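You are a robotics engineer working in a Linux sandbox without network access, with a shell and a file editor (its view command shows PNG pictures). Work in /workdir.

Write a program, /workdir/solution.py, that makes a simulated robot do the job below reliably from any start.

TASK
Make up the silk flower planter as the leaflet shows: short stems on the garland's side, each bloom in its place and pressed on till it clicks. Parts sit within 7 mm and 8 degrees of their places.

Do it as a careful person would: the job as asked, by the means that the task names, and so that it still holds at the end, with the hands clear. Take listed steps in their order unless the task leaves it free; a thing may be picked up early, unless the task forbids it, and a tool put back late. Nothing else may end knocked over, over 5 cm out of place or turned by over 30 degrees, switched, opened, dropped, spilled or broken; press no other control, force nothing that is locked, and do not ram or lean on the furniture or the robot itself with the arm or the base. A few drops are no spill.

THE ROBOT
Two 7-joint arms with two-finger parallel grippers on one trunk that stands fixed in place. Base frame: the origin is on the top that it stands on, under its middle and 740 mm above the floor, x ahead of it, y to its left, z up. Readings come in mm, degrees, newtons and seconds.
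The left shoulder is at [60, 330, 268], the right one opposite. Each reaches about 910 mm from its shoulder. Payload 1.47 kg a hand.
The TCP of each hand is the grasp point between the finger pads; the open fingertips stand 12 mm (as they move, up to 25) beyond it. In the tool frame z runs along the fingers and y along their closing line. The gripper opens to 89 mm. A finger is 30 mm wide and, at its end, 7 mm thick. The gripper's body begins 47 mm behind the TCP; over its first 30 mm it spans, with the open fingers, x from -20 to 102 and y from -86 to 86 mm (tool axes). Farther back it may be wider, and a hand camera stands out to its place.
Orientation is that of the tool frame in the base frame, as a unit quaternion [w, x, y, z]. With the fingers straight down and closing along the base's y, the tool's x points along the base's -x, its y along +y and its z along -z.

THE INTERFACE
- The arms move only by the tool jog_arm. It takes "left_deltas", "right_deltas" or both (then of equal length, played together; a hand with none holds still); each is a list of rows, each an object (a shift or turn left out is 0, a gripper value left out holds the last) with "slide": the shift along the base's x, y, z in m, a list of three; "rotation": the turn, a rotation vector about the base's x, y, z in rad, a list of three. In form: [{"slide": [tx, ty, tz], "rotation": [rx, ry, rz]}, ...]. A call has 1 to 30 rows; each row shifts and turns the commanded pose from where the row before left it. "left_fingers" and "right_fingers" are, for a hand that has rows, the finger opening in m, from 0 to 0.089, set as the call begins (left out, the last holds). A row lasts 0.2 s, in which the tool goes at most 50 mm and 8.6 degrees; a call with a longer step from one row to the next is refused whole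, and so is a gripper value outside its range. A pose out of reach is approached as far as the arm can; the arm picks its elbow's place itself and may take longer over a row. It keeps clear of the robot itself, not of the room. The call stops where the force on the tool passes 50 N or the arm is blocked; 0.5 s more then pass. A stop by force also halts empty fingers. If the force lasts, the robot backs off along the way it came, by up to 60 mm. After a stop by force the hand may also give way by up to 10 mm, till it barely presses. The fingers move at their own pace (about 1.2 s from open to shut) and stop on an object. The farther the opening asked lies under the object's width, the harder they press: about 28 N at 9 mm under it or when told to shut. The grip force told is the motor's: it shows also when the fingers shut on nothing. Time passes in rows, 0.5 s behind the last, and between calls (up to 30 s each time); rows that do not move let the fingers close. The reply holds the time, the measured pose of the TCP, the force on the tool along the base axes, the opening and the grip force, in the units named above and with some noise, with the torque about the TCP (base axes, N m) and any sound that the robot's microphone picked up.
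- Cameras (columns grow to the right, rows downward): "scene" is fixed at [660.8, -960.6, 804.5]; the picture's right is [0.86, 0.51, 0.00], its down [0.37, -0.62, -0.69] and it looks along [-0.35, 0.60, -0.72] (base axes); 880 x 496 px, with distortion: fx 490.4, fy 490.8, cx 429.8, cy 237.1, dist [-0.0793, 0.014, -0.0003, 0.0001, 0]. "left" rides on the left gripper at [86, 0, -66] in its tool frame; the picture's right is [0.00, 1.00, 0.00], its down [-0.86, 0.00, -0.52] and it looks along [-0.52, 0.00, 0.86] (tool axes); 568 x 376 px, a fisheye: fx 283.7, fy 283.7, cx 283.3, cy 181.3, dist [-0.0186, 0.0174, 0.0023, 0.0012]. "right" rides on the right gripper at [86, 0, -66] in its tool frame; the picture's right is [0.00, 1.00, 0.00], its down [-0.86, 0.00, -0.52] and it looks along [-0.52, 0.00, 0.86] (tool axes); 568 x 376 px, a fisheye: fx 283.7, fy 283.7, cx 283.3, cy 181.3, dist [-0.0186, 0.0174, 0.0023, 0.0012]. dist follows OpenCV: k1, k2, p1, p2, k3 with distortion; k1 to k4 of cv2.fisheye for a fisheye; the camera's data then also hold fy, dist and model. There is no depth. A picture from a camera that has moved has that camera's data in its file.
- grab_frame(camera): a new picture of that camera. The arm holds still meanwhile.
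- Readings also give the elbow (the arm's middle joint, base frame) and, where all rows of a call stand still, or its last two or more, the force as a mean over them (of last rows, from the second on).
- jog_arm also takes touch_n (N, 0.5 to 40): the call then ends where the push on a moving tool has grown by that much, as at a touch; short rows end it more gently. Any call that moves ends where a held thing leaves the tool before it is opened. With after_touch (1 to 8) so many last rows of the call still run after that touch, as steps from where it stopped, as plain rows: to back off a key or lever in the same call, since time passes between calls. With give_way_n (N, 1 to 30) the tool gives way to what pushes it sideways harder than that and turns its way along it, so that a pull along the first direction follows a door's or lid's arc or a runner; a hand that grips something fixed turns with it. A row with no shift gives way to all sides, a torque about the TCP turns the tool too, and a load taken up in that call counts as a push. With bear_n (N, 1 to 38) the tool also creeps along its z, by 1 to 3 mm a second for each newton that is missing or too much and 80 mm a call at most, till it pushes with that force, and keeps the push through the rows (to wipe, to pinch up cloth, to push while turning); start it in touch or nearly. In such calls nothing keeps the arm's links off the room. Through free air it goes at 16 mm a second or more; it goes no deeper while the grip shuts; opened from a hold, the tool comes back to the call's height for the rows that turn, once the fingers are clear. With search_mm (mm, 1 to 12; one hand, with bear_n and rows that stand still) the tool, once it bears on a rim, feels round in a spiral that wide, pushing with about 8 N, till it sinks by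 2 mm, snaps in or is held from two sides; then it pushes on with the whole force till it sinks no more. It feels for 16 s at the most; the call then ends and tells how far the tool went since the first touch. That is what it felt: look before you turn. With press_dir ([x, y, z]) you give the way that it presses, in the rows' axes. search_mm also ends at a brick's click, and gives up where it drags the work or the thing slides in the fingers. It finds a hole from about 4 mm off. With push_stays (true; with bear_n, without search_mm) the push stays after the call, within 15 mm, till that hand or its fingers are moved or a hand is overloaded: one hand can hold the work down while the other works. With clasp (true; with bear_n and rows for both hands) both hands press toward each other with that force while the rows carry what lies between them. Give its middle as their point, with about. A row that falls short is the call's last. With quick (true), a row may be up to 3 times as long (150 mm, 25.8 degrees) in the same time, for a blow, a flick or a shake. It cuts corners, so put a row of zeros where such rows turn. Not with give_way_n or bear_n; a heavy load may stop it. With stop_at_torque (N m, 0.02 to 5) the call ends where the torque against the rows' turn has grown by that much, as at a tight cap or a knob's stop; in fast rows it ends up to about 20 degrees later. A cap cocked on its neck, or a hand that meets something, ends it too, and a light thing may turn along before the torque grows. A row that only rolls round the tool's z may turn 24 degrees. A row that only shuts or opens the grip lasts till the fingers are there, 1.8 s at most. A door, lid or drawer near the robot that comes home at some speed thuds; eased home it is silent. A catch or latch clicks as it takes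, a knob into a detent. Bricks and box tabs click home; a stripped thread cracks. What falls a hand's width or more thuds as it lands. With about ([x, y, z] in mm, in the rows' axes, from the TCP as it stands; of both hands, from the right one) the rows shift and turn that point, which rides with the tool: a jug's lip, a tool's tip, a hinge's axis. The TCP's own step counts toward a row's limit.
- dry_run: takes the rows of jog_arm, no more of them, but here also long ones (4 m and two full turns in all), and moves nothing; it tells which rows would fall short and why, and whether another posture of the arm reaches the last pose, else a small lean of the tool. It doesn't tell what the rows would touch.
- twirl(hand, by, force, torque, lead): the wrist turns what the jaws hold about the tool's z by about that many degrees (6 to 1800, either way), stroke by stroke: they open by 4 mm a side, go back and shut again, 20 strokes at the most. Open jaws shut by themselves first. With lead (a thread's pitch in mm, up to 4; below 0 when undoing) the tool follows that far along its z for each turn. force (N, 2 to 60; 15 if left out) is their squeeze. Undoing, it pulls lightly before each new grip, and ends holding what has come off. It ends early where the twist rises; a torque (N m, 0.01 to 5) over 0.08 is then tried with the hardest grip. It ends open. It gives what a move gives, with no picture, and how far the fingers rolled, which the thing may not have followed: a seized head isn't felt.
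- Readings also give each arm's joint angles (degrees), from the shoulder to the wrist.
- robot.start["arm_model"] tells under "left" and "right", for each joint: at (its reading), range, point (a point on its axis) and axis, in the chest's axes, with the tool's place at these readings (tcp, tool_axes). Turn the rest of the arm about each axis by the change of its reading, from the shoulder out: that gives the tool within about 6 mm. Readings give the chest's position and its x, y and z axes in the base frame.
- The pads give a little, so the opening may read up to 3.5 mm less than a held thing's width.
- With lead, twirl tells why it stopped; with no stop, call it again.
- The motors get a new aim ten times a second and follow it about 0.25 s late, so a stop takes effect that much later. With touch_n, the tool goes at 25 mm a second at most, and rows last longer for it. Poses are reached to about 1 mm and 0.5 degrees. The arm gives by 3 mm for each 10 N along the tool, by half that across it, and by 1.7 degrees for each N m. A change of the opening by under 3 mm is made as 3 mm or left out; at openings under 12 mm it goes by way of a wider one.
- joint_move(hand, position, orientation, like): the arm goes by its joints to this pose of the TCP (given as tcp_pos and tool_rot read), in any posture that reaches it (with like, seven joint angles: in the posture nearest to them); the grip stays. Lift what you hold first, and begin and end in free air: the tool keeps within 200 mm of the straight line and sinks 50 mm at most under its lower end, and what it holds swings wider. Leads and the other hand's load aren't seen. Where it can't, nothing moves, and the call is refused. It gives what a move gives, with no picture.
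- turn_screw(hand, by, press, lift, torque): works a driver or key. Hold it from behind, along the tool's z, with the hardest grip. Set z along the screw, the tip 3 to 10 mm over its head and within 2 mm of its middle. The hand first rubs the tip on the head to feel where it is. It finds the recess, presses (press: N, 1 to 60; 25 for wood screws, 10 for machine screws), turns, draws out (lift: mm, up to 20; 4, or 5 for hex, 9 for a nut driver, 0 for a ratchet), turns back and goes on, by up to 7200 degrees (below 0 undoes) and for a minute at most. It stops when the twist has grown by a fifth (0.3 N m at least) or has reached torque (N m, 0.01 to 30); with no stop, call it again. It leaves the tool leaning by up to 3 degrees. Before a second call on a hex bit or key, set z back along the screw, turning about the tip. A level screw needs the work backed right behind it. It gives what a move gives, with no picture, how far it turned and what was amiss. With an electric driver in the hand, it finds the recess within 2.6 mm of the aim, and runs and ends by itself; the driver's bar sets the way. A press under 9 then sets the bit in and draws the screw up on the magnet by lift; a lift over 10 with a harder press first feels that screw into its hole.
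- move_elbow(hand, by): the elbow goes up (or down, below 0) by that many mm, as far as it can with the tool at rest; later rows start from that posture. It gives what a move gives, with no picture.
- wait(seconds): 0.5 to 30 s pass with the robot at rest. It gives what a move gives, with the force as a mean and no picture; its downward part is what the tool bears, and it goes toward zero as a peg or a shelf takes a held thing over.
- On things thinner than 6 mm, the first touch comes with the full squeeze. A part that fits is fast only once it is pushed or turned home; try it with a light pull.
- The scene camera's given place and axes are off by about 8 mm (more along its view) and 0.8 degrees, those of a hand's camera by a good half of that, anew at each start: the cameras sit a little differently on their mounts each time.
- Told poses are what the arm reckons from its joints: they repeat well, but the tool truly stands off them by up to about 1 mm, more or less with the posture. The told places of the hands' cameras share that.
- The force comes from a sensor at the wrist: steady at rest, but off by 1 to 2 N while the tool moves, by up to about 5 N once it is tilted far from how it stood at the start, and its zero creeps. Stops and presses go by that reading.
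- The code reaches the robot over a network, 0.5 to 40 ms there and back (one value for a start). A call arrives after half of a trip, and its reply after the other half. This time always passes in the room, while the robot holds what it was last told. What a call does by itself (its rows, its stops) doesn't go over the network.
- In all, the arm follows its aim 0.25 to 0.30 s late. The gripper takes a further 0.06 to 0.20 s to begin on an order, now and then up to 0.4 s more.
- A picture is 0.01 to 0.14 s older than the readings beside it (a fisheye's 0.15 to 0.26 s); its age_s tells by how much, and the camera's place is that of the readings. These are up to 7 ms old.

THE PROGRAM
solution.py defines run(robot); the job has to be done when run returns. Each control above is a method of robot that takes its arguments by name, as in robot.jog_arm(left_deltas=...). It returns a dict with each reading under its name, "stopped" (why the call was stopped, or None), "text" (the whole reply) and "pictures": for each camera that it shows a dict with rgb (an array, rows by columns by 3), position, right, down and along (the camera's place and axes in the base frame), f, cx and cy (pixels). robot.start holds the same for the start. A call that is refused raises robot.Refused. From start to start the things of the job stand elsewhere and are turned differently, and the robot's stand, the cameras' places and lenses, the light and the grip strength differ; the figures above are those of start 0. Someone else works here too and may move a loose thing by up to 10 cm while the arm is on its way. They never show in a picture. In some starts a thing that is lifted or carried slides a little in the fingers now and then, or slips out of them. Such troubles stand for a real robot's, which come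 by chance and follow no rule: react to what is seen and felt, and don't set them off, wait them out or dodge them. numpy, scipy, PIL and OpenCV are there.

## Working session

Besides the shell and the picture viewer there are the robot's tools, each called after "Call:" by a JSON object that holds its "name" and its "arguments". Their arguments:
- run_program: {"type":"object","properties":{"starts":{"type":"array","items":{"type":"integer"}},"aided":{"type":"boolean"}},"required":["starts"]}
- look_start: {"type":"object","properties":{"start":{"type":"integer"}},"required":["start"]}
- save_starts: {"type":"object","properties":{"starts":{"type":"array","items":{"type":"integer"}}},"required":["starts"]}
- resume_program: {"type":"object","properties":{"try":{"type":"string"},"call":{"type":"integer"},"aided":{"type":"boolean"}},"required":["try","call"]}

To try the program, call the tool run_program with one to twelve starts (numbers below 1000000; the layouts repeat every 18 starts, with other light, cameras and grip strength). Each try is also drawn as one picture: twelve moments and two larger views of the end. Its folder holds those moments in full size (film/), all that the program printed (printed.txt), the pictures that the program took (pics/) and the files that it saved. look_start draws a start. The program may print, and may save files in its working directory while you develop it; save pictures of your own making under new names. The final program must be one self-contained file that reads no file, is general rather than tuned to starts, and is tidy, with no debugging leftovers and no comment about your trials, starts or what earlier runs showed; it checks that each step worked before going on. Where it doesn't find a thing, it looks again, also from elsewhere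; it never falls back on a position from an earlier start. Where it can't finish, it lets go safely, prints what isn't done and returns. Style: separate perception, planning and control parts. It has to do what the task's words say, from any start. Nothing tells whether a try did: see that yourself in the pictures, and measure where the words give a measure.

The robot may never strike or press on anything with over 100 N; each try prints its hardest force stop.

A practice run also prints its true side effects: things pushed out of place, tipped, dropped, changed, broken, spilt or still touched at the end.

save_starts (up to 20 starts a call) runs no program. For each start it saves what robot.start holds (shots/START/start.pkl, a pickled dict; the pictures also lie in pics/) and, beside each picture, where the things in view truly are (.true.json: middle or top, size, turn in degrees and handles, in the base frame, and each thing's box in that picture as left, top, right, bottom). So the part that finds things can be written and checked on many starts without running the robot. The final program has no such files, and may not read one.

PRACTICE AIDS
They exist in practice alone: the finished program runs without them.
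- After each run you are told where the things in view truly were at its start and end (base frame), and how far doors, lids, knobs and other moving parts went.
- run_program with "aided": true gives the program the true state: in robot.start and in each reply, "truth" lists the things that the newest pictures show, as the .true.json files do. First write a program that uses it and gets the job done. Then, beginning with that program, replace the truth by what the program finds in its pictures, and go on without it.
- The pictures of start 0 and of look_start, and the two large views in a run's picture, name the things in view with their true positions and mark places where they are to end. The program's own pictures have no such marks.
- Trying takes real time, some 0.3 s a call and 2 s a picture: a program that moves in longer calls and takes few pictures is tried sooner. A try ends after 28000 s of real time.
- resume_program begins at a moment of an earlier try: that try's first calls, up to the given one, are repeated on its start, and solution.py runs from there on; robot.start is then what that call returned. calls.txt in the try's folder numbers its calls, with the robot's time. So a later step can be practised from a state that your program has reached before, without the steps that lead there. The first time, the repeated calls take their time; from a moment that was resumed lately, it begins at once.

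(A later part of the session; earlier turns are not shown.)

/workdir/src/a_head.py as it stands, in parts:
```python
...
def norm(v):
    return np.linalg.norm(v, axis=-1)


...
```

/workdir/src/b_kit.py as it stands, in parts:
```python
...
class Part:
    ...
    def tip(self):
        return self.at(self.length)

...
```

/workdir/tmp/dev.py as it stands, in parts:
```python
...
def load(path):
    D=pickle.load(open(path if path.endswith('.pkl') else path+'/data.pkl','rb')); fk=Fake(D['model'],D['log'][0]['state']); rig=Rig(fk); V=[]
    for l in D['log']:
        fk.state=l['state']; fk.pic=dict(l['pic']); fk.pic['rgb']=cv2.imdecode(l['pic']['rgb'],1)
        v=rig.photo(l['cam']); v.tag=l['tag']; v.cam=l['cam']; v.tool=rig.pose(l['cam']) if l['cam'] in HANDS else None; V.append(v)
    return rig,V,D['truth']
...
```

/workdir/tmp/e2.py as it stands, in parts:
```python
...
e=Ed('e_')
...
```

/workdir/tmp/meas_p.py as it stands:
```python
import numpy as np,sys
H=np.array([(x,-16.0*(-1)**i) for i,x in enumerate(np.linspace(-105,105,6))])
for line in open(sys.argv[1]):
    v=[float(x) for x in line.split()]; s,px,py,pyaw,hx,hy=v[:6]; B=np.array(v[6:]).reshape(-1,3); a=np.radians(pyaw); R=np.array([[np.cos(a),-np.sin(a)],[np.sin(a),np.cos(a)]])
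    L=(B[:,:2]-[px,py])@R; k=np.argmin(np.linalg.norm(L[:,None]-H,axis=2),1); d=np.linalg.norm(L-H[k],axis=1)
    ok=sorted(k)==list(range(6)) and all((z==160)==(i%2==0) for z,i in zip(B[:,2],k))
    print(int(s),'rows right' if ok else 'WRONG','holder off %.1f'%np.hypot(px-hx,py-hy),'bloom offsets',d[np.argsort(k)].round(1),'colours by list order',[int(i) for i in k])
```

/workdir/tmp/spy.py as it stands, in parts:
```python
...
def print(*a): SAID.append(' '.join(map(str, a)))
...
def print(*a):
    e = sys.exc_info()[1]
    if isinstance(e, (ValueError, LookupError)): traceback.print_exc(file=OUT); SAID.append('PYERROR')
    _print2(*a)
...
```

```bash
cd /workdir && cat > tmp/m057.txt <<'EOF'
132 378 -293 -45 378 -292 293 -229 160 350 -234 215 350 -290 160 404 -295 215 409 -350 160 463 -355 215
133 340 267 -134 340 269 285 235 160 280 178 215 341 297 160 337 243 215 401 355 160 395 303 215
134 369 -295 -45 368 -295 283 -231 160 339 -241 215 342 -291 160 397 -303 215 402 -351 160 453 -358 215
135 278 -347 68 277 -346 318 -295 160 305 -240 215 286 -374 160 270 -320 215 254 -450 160 239 -398 215
136 338 270 -135 337 270 281 237 160 392 303 215 340 296 160 334 244 215 400 355 160 274 185 215
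137 392 -294 -46 391 -293 424 -350 160 472 -357 215 366 -289 160 418 -297 215 307 -227 160 359 -236 215
138 343 252 -138 344 253 286 224 160 276 172 215 349 279 160 343 228 215 414 337 160 402 279 215
139 368 -297 -45 368 -298 401 -355 160 339 -243 215 342 -295 160 394 -301 215 283 -235 160 458 -363 215
140 390 -307 134 390 -306 475 -369 160 426 -364 215 416 -310 160 363 -302 215 359 -249 160 309 -242 215
141 330 255 -134 329 255 392 344 160 384 290 215 332 281 160 326 228 215 274 220 160 271 171 215
142 340 268 -135 339 268 402 353 160 394 302 215 343 294 160 335 243 215 282 236 160 275 184 215
143 334 253 -132 333 254 279 218 160 275 165 215 334 280 160 331 228 215 390 343 160 386 291 215
EOF
python3 tmp/meas_p.py tmp/m057.txt; for s in 133 134 138 143; do echo == $s; grep -n -B6 -A3 TROUBLE runs/057_start$s/log.txt | cut -c1-230; done
```

```text
132 rows right holder off 1.0 bloom offsets [1.2 6.1 1.9 1.5 2.5 1.1] colours by list order [0, 1, 2, 3, 4, 5]
133 rows right holder off 2.0 bloom offsets [1.4 1.8 4.3 2.2 2.2 2.8] colours by list order [4, 5, 2, 3, 0, 1]
134 rows right holder off 1.0 bloom offsets [1.2 3.7 1.  4.8 0.3 1.6] colours by list order [0, 1, 2, 3, 4, 5]
135 rows right holder off 1.4 bloom offsets [0.6 1.5 1.8 1.8 1.6 4.4] colours by list order [4, 5, 2, 3, 0, 1]
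136 rows right holder off 1.0 bloom offsets [1.1 1.9 1.5 0.5 1.2 1.2] colours by list order [4, 1, 2, 3, 0, 5]
137 rows right holder off 1.4 bloom offsets [2.6 1.7 1.  1.  0.5 4.7] colours by list order [4, 5, 2, 3, 0, 1]
138 rows right holder off 1.4 bloom offsets [4.7 3.6 1.5 5.3 2.3 2.2] colours by list order [4, 5, 2, 3, 0, 1]
139 rows right holder off 1.0 bloom offsets [1.1 4.6 1.5 0.5 2.2 5.4] colours by list order [4, 1, 2, 3, 0, 5]
140 rows right holder off 1.0 bloom offsets [2.5 3.8 1.  1.4 2.  3.5] colours by list order [0, 1, 2, 3, 4, 5]
141 rows right holder off 1.0 bloom offsets [2.4 1.5 1.1 1.2 1.1 3.6] colours by list order [0, 1, 2, 3, 4, 5]
142 rows right holder off 1.0 bloom offsets [1.1 2.  0.6 1.9 2.5 2.6] colours by list order [0, 1, 2, 3, 4, 5]
143 rows right holder off 1.4 bloom offsets [2.7 2.8 2.3 1.6 1.5 1. ] colours by list order [4, 5, 2, 3, 0, 1]
== 133
3-[ 51   65s c 17] PLAN left holder [381.2  43.8  31. ] -> [340.2 268.1  39. ] mount True cost 26+3+15 open 76.0
4-[ 61   94s c 18] calibrate left [1.41, -6.77, -1.83, 0.05, -0.0, -0.17] True
5-[ 67  100s c 19] restudy holder moved [-0.6 -0.4  0.3] 
6-[ 72  109s c 19]    jog 9 [380.3  43.5  70.8] F [0.  0.  0.4] w 75.9 0.2  
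7-[ 73  110s c 19]    jog 1 [380.2  43.6  71. ] F [ 0.1 -0.1  0.3] w 55.9 26.5  
8-[ 75  117s c 19]    jog 4 [381.2  43.2 201.7] F [0.  0.  0.1] w 46.0 0.0 stopped in row 4 (left hand): the held thing left the tool; the comman 
9:[ 75  117s c 19] TROUBLE the load has slipped out of the left hand ['withdraw', 'glide', 'feel', '_check_move']
10-[113  162s c 34] stock 10 views; unseen [] | holder[386,39,31] leaflet[618,65,132] planter[340,268,26] block[535,435,18] board[167,66,5] long[473,569,14] short[295,370,16] short[393,520,17] short[676,281,17] long[468,231,15] lo
11-[113  162s c 34] PLAN left holder [385.5  38.8  31. ] -> [340.5 268.   39. ] mount True cost 26+5+15 open 76.0
12-[120  185s c 34] restudy holder moved [-1.  -0.5  0.1] 
--
26-[165  258s c 36] calibrate right [1.6, 3.43, 9.33, 0.1, 0.04, -0.02] True
27-[165  258s c 38] PLAN left long [472.9 569.   14.4] -> [395.  300.8 114.5] mount True cost 12+23+7 open 26
28-[175  277s c 38] restudy long moved [ 0.2 -1.8  0.3] 
29-[181  288s c 40]    jog 9 [470.7 562.9  32.7] F [0.7 1.4 0.4] w 25.5 0.0  
30-[182  290s c 40]    jog 1 [471.1 563.1  32.9] F [1.  1.8 1.2] w 6.0 26.8  
31-[184  294s c 40]    jog 4 [470.8 562.  113.5] F [0.8 1.4 0.3] w 0.0 22.7 stopped in row 3 (left hand): the held thing left the tool; the comman 
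32:[184  294s c 40] TROUBLE the load has slipped out of the left hand ['withdraw', 'glide', 'feel', '_check_move']
33-[226  346s c 50] stock 10 views; unseen [] | holder[340,267,39] leaflet[618,65,132] planter[341,266,26] block[534,435,18] board[168,66,5] long[468,231,14] short[676,281,17] short[393,521,17] short[295,371,16] long[405,196,14] l
34-[226  346s c 61] PLAN left long [405.3 195.6  14.4] -> [395.  300.8 114.5] mount True cost 13+27+30 open 26
35-[233  373s c 62] restudy long moved [-1.1 -0.2  0.6] 
--
103-[465  748s c111]    jog 1 [309.3 379.9  34. ] F [-0.1  0.1 -0.3] w 8.1 27.3  
104-[467  753s c111] picked right short [294.2 369.9  16.9] -> [285.1 234.4  86.6] mount True cost 15+14+120 open 26 w 8.1
105-[474  766s c111] load dfoot [0.8 0.2 0. ] dang 1.0 | 
106-[474  766s c111] holder 
107-[481  776s c112] load dfoot [ 0.4 -0.1 -1.2] dang 1.9 | 
108-[482  777s c112]    jog 1 [300.5 219.5 126.5] F [-0.7  0.1  0.7] w 8.1 27.7 stopped in row 1 (right hand): the force on the tool changed by as muc 
109:[482  777s c112] TROUBLE the right hand came to a stop 5 mm from its aim ['put_home', 'plant_stem', 'probe', 'glide']
110-[523  830s c128] stock 10 views; unseen [] | holder[341,267,39] leaflet[618,66,132] planter[341,267,26] block[535,436,18] board[168,66,5] short[399,305,101] red[150,-81,27] red[213,128,35] white[165,223,25] yellow[248,287,26] 
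111-[527  848s c128] load dfoot [-0.1 -0.4  0.3] dang 0.4 | 
112-[533  859s c129] load dfoot [-0.5  0.4  0.1] dang 0.4 | 
== 134
159-[505  795s c 96]    jog 1 [ 346.7 -232.4  231.8] F [1.  0.5 1.5] w 42.9 24.5  
160-[507  800s c101] PLAN right yellow [ 550.  -601.4   25.9] -> [ 402.9 -352.8  166.1] mount True cost 12+9+56 open 62
161-[514  810s c101] restudy yellow moved [0.1 0.5 0.9] 
162-[519  821s c105]    jog 9 [ 555.6 -586.3   37.1] F [-0.2  0.9  0.4] w 61.6 0.1  
163-[520  823s c105]    jog 1 [ 555.5 -586.2   37.1] F [-0.2  1.   0.6] w 32.3 0.0  
164-[521  824s c105]    jog 1 [ 555.5 -586.2   37. ] F [-0.2  1.   0.7] w 61.6 0.0  
165:[521  824s c105] TROUBLE the fingers closed to 32 mm on the yellow bloom ['advance', 'pick', 'grip']
166-[560  875s c116] stock 10 views; unseen [] | holder[370,-296,39] leaflet[552,-19,132] planter[368,-296,26] block[201,-102,18] board[580,-475,5] yellow[652,-391,25] yellow[476,-568,26] purple[624,-529,36] long[453,-359,115] lon
167-[560  875s c120] PLAN right yellow [ 652.5 -391.1   25.5] -> [ 402.9 -352.8  166.1] mount True cost 12+10+56 open 62
168-[568  897s c120] restudy yellow moved [-0.2 -0.3  1.5] 
== 138
112-[341  542s c 71]    jog 1 [337.4 297.7 122.2] F [ 0.  -0.8 -0.7] w 8.0 27.8  
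113-[342  544s c 71]    jog 9 [337.7 298.9 117.5] F [ 0.  -0.5 -0.1] w 8.0 27.1 stopped in row 6 (left hand): the force on the tool changed by as much 
114-[343  545s c 71]    jog 1 [337.2 298.6 121.8] F [-0.1 -0.8 -0.8] w 8.0 27.8  
115-[344  546s c 71]    jog 1 [345.2 292.5 122.8] F [-0.3 -0.6 -0.6] w 8.0 27.7  
116-[345  548s c 71]    jog 9 [344.1 293.6 110.6] F [ 0.1 -0.7 -0.8] w 8.0 28.1  
117-[346  549s c 71]    jog 7 [343.9 293.9 106.8] F [ 0.1 -0.6 -0.4] w 8.0 28.1 stopped in row 4 (left hand): the force on the tool changed by as much 
118:[346  549s c 71] TROUBLE the short stem sticks 7 mm above its place ['run', 'advance', 'put_home', 'plant_stem', 'sink']
119-[349  554s c 71] load dfoot [-0.2  0.1 -0.4] dang 0.3 | 
120-[355  564s c 71] load dfoot [ 0.5  0.  -0.7] dang 1.5 | 
121-[398  621s c 89] stock 10 views; unseen [] | holder[343,253,39] leaflet[658,130,132] planter[343,253,26] block[534,435,18] board[166,68,5] short[437,602,11] short[345,410,17] red[121,202,27] red[209,246,27] white[249,-39,27] y
--
217-[627  964s c127] PLAN left yellow [341.7  18.1  26.8] -> [412.4 332.7 165.3] mount True cost 0+8+10 open 62
218-[635  974s c128] restudy yellow moved [-0.1 -0.4  0.2] 
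219-[640  982s c129]    jog 9 [348.    9.5  34.9] F [-0.4 -0.9 -0.1] w 61.9 0.1  
220-[641  983s c129]    jog 1 [348.1   9.5  35. ] F [-0.4 -0.8  0.2] w 42.9 23.9  
221-[643  988s c129] picked left yellow [341.6  17.7  27. ] -> [412.4 332.7 165.3] mount True cost 0+2+10 open 62 w 42.9
222-[645  991s c129]    joint_move stopped (left hand): the held thing left the tool; the commanded pose is now the measured one ['heard: thud']
223:[645  991s c129] TROUBLE the load has slipped out of the left hand ['travel', '<genexpr>', '_swing', '_joint_move', '_check_move']
224-[685 1036s c138] stock 10 views; unseen [] | holder[343,253,38] leaflet[657,132,132] planter[344,253,26] block[534,435,18] board[166,68,5] yellow[77,125,27] yellow[548,172,21] purple[292,62,27] long[402,283,115] long[339,228,1
225-[685 1036s c139] PLAN left yellow [ 76.9 125.2  27.1] -> [412.4 332.7 165.3] mount True cost 0+11+11 open 62
226-[694 1055s c139] restudy yellow moved [ 0.9 -0.4 -0.5] 
== 143
25-[141  239s c 32] load dfoot [-9.8  0.4 -0.2] dang 4.9 | 
26-[141  239s c 32] holder 
27-[145  245s c 32] load dfoot [ 0.2  0.1 -0.1] dang 0.3 | 
28-[146  246s c 32]    jog 1 [405.2 293.2 155. ] F [-0.5 -0.4  0.5] w 6.0 27.2  
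29-[147  249s c 32]    jog 9 [405.6 292.4 146.7] F [-0.6 -0.3  1.2] w 6.0 26.9 stopped in row 9 (left hand): the force on the tool changed by as much 
30-[148  250s c 32]    jog 8 [405.6 292.4 146.7] F [-0.6  0.   1.2] w 6.0 26.7 stopped in row 1 (left hand): the force on the tool changed by as much 
31:[148  250s c 32] TROUBLE the long stem sticks 40 mm above its place ['run', 'advance', 'put_home', 'plant_stem', 'sink']
32-[151  255s c 32] load dfoot [-0.3 -0.4  0.5] dang 0.3 | 
33-[156  264s c 33] load dfoot [-0.1  0.3  0.3] dang 0.1 | 
34-[157  266s c 33]    jog 8 [446.8 606.7  37. ] F [-0.2 -0.1 -0.3] w 6.0 26.5 stopped in row 7 (left hand): the force on the tool changed by as much 
--
71-[318  533s c 79] stem stands 5 
72-[318  533s c 81] PLAN left short [334.3 513.7  16.3] -> [389.5 343.1  86.4] mount True cost 0+15+35 open 26
73-[326  544s c 81] restudy short moved [ 0.2  0.3 -0.1] 
74-[331  554s c 82]    jog 9 [348.6 504.5  31.1] F [-0.2 -0.2  0. ] w 26.0 0.1  
75-[332  555s c 82]    jog 1 [348.6 504.5  31.1] F [-0.4 -0.1 -0.2] w 8.0 27.7  
76-[334  559s c 82]    jog 4 [348.4 503.4  89.2] F [-0.4 -0.4 -0.2] w 0.0 22.9 stopped in row 2 (left hand): the held thing left the tool; the comman 
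77:[334  559s c 82] TROUBLE the load has slipped out of the left hand ['withdraw', 'glide', 'feel', '_check_move']
78-[370  610s c 84] dev 30 [  68.   -1.   -2.  100.   12.   87. -116.] [38.1, -1.2, 27.3, 99.3, 12.3, 87.5, -116.0]
79-[375  616s c 98] stock 10 views; unseen [] | holder[332,254,38] leaflet[553,55,132] planter[333,253,26] block[533,434,18] board[166,67,5] short[342,482,10] short[626,415,16] short[213,294,17] red[184,-66,28] red[125,76,38] whit
80-[375  616s c100] PLAN left short [341.9 481.6  10.4] -> [389.5 343.1  86.4] mount True cost 13+21+32 open 26
```

View /workdir/runs/057_start143/film.png

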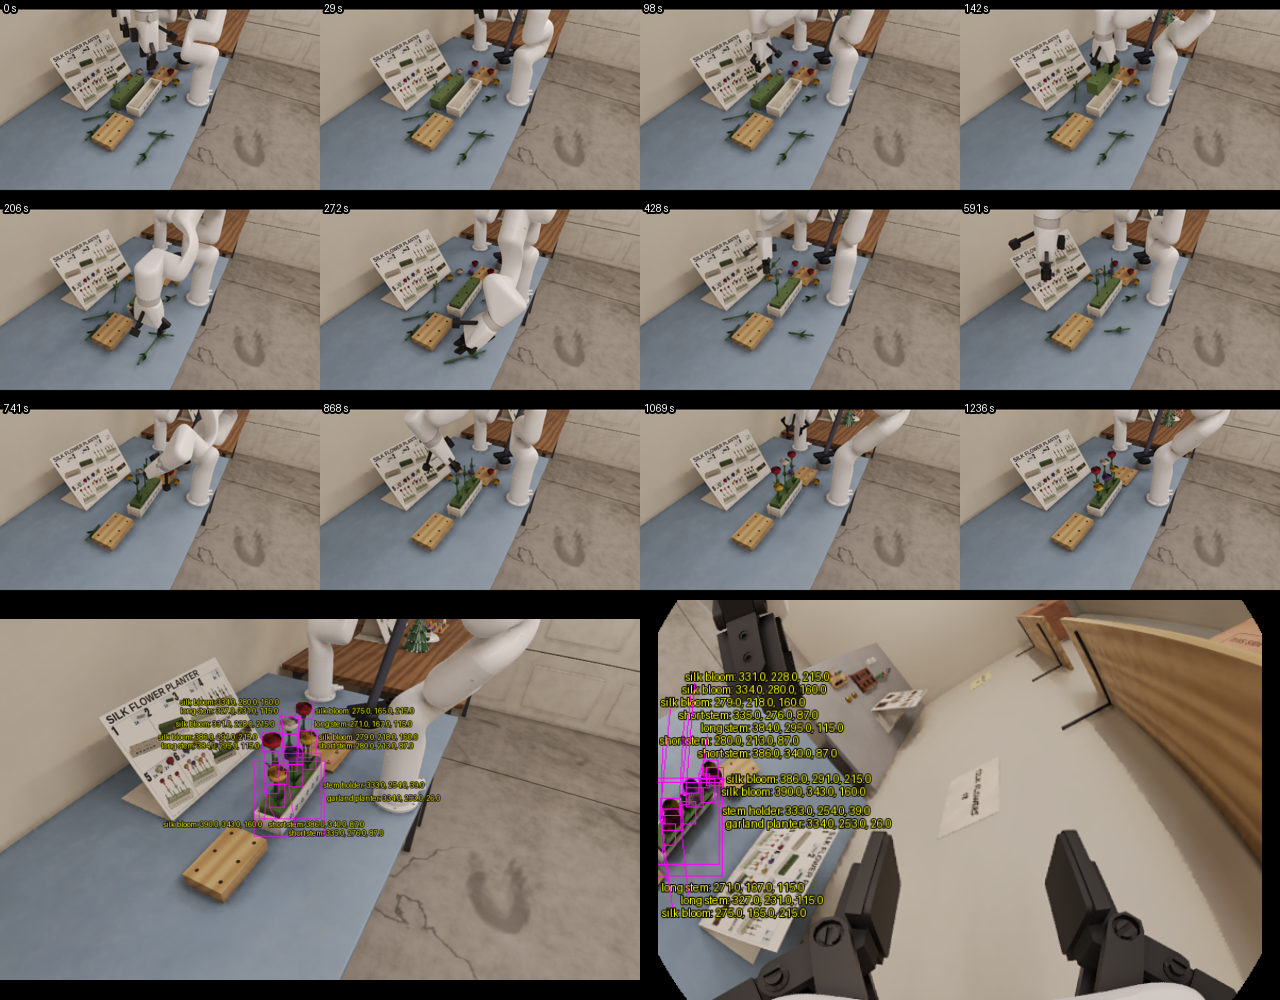

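```bash
cd /workdir && cat > tmp/t_lean.py <<'EOF'
import numpy as np, pickle, sys
np.set_printoptions(suppress=True, precision=1, linewidth=200)
H=np.array([(x,-16.0*(-1)**i) for i,x in enumerate(np.linspace(-105,105,6))])
for line in open('tmp/m057.txt'):
    v=[float(x) for x in line.split()]; s,px,py,pyaw,hx,hy=v[:6]; B=np.array(v[6:]).reshape(-1,3); a=np.radians(pyaw); R=np.array([[np.cos(a),-np.sin(a)],[np.sin(a),np.cos(a)]])
    L=(B[:,:2]-[px,py])@R; k=np.argmin(np.linalg.norm(L[:,None]-H,axis=2),1); d=(L-H[k])[np.argsort(k)]
    D=pickle.load(open(f'runs/057_start{int(s)}/data.pkl','rb'))
    ev=[e for e in D['events'] if e['what']=='plan'][-1]
    hol=[c for c in ev['crates'] if c[0]=='holder'][0]
    print(int(s),'holder seen - planter true', (hol[1][:2]-[px,py])@R, 'yaw', round((np.degrees(np.arctan2(hol[2][1,0],hol[2][0,0]))-pyaw+180)%360-180,1))
    for h in (1,3,5,0,2,4):
        kind='long' if h%2 else 'short'
        _,foot,axis=ev['mounted'][h,kind]; tip=foot+axis*(179 if h%2 else 124)
        first=[e for e in D['events'] if e['what']=='restudy_stem' and e['hole']==h][0]['mounted'][h,kind]; t0=first[1]+first[2]*(179 if h%2 else 124)
        print('   ',h,'at check',t0[:2]-H[h],'before press',tip[:2]-H[h],'lean %.1f'%np.degrees(np.arccos(axis[2])),'final',d[h], '%.1f'%np.linalg.norm(d[h]))
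EOF
python3 tmp/t_lean.py
```

```text
132 holder seen - planter true [-0.1  0.4] yaw -0.3
    1 at check [0.  0.3] before press [-1.   0.6] lean 0.1 final [1.5 5.9] 6.1
    3 at check [-0.2 -1. ] before press [-1.4 -0.7] lean 0.3 final [-1.2  1. ] 1.5
    5 at check [0.8 0.5] before press [-0.8  0.4] lean 0.1 final [-1.1  0.3] 1.1
    0 at check [-1.2 -0.6] before press [-1.2 -0.6] lean 0.4 final [-0.4  1.2] 1.2
    2 at check [0.  0.3] before press [-0.9 -0.5] lean 0.2 final [-0.9 -1.7] 1.9
    4 at check [-1.1  1.3] before press [-0.4 -0.1] lean 0.2 final [-0.8 -2.4] 2.5
133 holder seen - planter true [-2.3 -0.5] yaw -0.4
    1 at check [ 0.7 -0.4] before press [0.7 0.5] lean 0.3 final [-1.1 -1.4] 1.8
    3 at check [-0.3 -3.3] before press [0.7 2.5] lean 0.5 final [-1.7 -1.5] 2.2
    5 at check [ 1.  -0.3] before press [0.6 1.6] lean 0.4 final [0.7 2.7] 2.8
    0 at check [-0.7  0.2] before press [ 0.9 -0.6] lean 0.3 final [-0.7 -1.3] 1.4
    2 at check [1.  0.7] before press [ 0.7 -1.7] lean 0.6 final [-1.3 -4.1] 4.3
    4 at check [0.8 0.1] before press [0.8 0.1] lean 0.1 final [-1.8 -1.3] 2.2
134 holder seen - planter true [ 0.8 -0.1] yaw 0.2
    1 at check [-0.5 -0.8] before press [-1.4 -0.3] lean 0.1 final [3.6 1. ] 3.7
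    3 at check [-0.3  1.6] before press [-1.7 -1. ] lean 0.1 final [ 4.5 -1.9] 4.8
    5 at check [0.3 0.3] before press [-0.3 -2. ] lean 0.1 final [-1.1 -1.2] 1.6
    0 at check [-0.7  0.4] before press [-0.7  0.4] lean 0.5 final [-1.1  0.4] 1.2
    2 at check [-1.7  2.9] before press [-1.7 -1. ] lean 0.4 final [-0.9 -0.3] 1.0
    4 at check [ 1. -1.] before press [-1.7 -0.9] lean 0.3 final [-0.1 -0.3] 0.3
135 holder seen - planter true [0.7 0.4] yaw -0.2
    1 at check [-0.6  0.2] before press [-0.2  0.1] lean 0.1 final [1.1 1.1] 1.5
    3 at check [-0.6 -0. ] before press [-0.3  0.4] lean 0.1 final [1.  1.5] 1.8
    5 at check [ 0.1 -0.3] before press [0.2 0.2] lean 0.2 final [ 4.3 -1. ] 4.4
    0 at check [0.9 0.4] before press [0.9 0.4] lean 0.6 final [ 0.5 -0.3] 0.6
    2 at check [-0.5 -0.3] before press [-0.7  0.1] lean 0.4 final [-1.  -1.5] 1.8
    4 at check [ 0.1 -0.3] before press [-0.2  0.9] lean 0.2 final [ 0.2 -1.6] 1.6
136 holder seen - planter true [ 1.5 -0.7] yaw -0.1
    1 at check [ 2.6 -2.8] before press [0.1 0. ] lean 0.0 final [ 1.5 -1.2] 1.9
    3 at check [ 0.6 -0.7] before press [ 0.3 -0.1] lean 0.0 final [ 0.2 -0.4] 0.5
    5 at check [-0.3  0. ] before press [ 0.2 -0.3] lean 0.0 final [ 0.4 -1.2] 1.2
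    0 at check [-0.6  0.1] before press [-0.4 -0.1] lean 0.4 final [ 1.1 -0.3] 1.1
    2 at check [0.1 1. ] before press [-0.5 -0.5] lean 0.2 final [ 1.2 -1. ] 1.5
    4 at check [-0.8  0.4] before press [-0.8  0.4] lean 0.3 final [ 0.6 -1. ] 1.2
137 holder seen - planter true [-1.1 -0. ] yaw -0.2
    1 at check [ 0.4 -0.9] before press [-1.5 -0. ] lean 0.1 final [-1.6  0.6] 1.7
    3 at check [ 0.7 -0.5] before press [-1.3 -0.1] lean 0.1 final [-0.8  0.6] 1.0
    5 at check [-4.7 -2. ] before press [-5.5 -1.8] lean 1.7 final [-4.1 -2.2] 4.7
    0 at check [ 1.6 -0.1] before press [ 1.6 -0.1] lean 0.9 final [-2.2  1.4] 2.6
    2 at check [-0.5  1.1] before press [-1.2  0.6] lean 0.3 final [-0.7  0.8] 1.0
    4 at check [0.2 0.4] before press [-1.   0.2] lean 0.2 final [-0.5  0.1] 0.5
138 holder seen - planter true [-0.7 -0.7] yaw -0.7
    1 at check [-1.3 -1.7] before press [-0.8  0.2] lean 0.2 final [1.1 3.4] 3.6
    3 at check [-0.7  2.6] before press [-1.2 -0.2] lean 0.1 final [-4.9  1.8] 5.3
    5 at check [-0.2 -0.1] before press [-0.5 -0.2] lean 0.2 final [-1.7 -1.4] 2.2
    0 at check [0.3 2. ] before press [-1.1 -0.5] lean 0.4 final [-4.6  0.3] 4.7
    2 at check [-0.8  1.2] before press [-0.7 -0.3] lean 0.1 final [-1.5 -0.1] 1.5
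    4 at check [-0.3  0.5] before press [-0.3  0.5] lean 0.4 final [-1.9 -1.3] 2.3
139 holder seen - planter true [ 0.9 -0. ] yaw -0.1
    1 at check [0.8 1.2] before press [ 0.2 -0.1] lean 0.1 final [4.3 1.7] 4.6
    3 at check [ 1.1 -0.5] before press [ 0.2 -0.9] lean 0.1 final [ 0.2 -0.4] 0.5
    5 at check [0.7 0.7] before press [0.8 0.2] lean 0.2 final [5.3 1. ] 5.4
    0 at check [0.6 0.5] before press [0.6 0.5] lean 0.4 final [ 1.1 -0.3] 1.1
    2 at check [-1.9 -0.2] before press [ 0.3 -0.8] lean 0.2 final [ 1.2 -1. ] 1.5
    4 at check [-0.6  0.6] before press [-0.8 -0.4] lean 0.2 final [ 1.3 -1.7] 2.2
140 holder seen - planter true [ 0.3 -0.7] yaw 0.8
    1 at check [-1.2  4.1] before press [ 0.8 -0.6] lean 0.1 final [-3.  -2.3] 3.8
    3 at check [-0.4  0.1] before press [ 0.9 -0.4] lean 0.1 final [ 1.4 -0.1] 1.4
    5 at check [-0.8  2.6] before press [ 1.  -0.8] lean 0.0 final [-2.  -2.9] 3.5
    0 at check [ 0.9 -1.4] before press [ 0.8 -0.2] lean 0.2 final [ 1.4 -2.1] 2.5
    2 at check [ 0.3 -0.8] before press [1.3 0. ] lean 0.4 final [ 0.8 -0.6] 1.0
    4 at check [-0.  -1.1] before press [-0.  -1.1] lean 0.4 final [ 0.3 -2. ] 2.0
141 holder seen - planter true [-1.1 -1.2] yaw 0.5
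    1 at check [ 1.  -0.8] before press [-0.2  0. ] lean 0.1 final [ 0.3 -1.5] 1.5
    3 at check [-0.3 -0.3] before press [-0.6 -0. ] lean 0.1 final [ 1.2 -0.1] 1.2
    5 at check [-5.1 -1.5] before press [-4.5 -2.2] lean 1.8 final [-3.6 -0.1] 3.6
    0 at check [-0.4 -0.1] before press [-0.5  1. ] lean 0.2 final [-2.1 -1.2] 2.4
    2 at check [1.1 2.2] before press [0.8 0.4] lean 0.7 final [ 0.9 -0.6] 1.1
    4 at check [0.1 0. ] before press [0.1 0. ] lean 0.0 final [1.1 0. ] 1.1
142 holder seen - planter true [ 1.  -1.3] yaw -0.2
    1 at check [-3.3  2.1] before press [ 0.3 -0.1] lean 0.1 final [ 0.8 -1.9] 2.0
    3 at check [1.2 2.2] before press [ 0.1 -1. ] lean 0.2 final [ 0.2 -1.9] 1.9
    5 at check [-0.6 -0.3] before press [-0.3 -0.3] lean 0.2 final [ 0.4 -2.6] 2.6
    0 at check [-0.3  1.6] before press [-1.4 -0.2] lean 0.5 final [ 1.1 -0.3] 1.1
    2 at check [-0.  -0.6] before press [-0.1  0.5] lean 0.5 final [ 0.5 -0.3] 0.6
    4 at check [-0.6 -0.3] before press [-0.6 -0.3] lean 0.2 final [ 0.6 -2.4] 2.5
143 holder seen - planter true [ 0.9 -1.4] yaw 0.3
    1 at check [ 0.2 -0.1] before press [-0.5 -0.1] lean 0.1 final [-0.  -2.8] 2.8
    3 at check [-0.4  0.2] before press [-0.5 -0.1] lean 0.0 final [-0.4 -1.5] 1.6
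    5 at check [-0.5 -0.3] before press [-0.9 -0.3] lean 0.0 final [-0.1 -1. ] 1.0
    0 at check [0.5 0.3] before press [ 1.5 -0.5] lean 1.3 final [ 0.6 -2.6] 2.7
    2 at check [-1.5  2.1] before press [-0.6 -0.6] lean 0.2 final [ 0.9 -2.1] 2.3
    4 at check [ 0.9 -0.8] before press [ 0.9 -0.8] lean 1.0 final [-0.2 -1.5] 1.5
```

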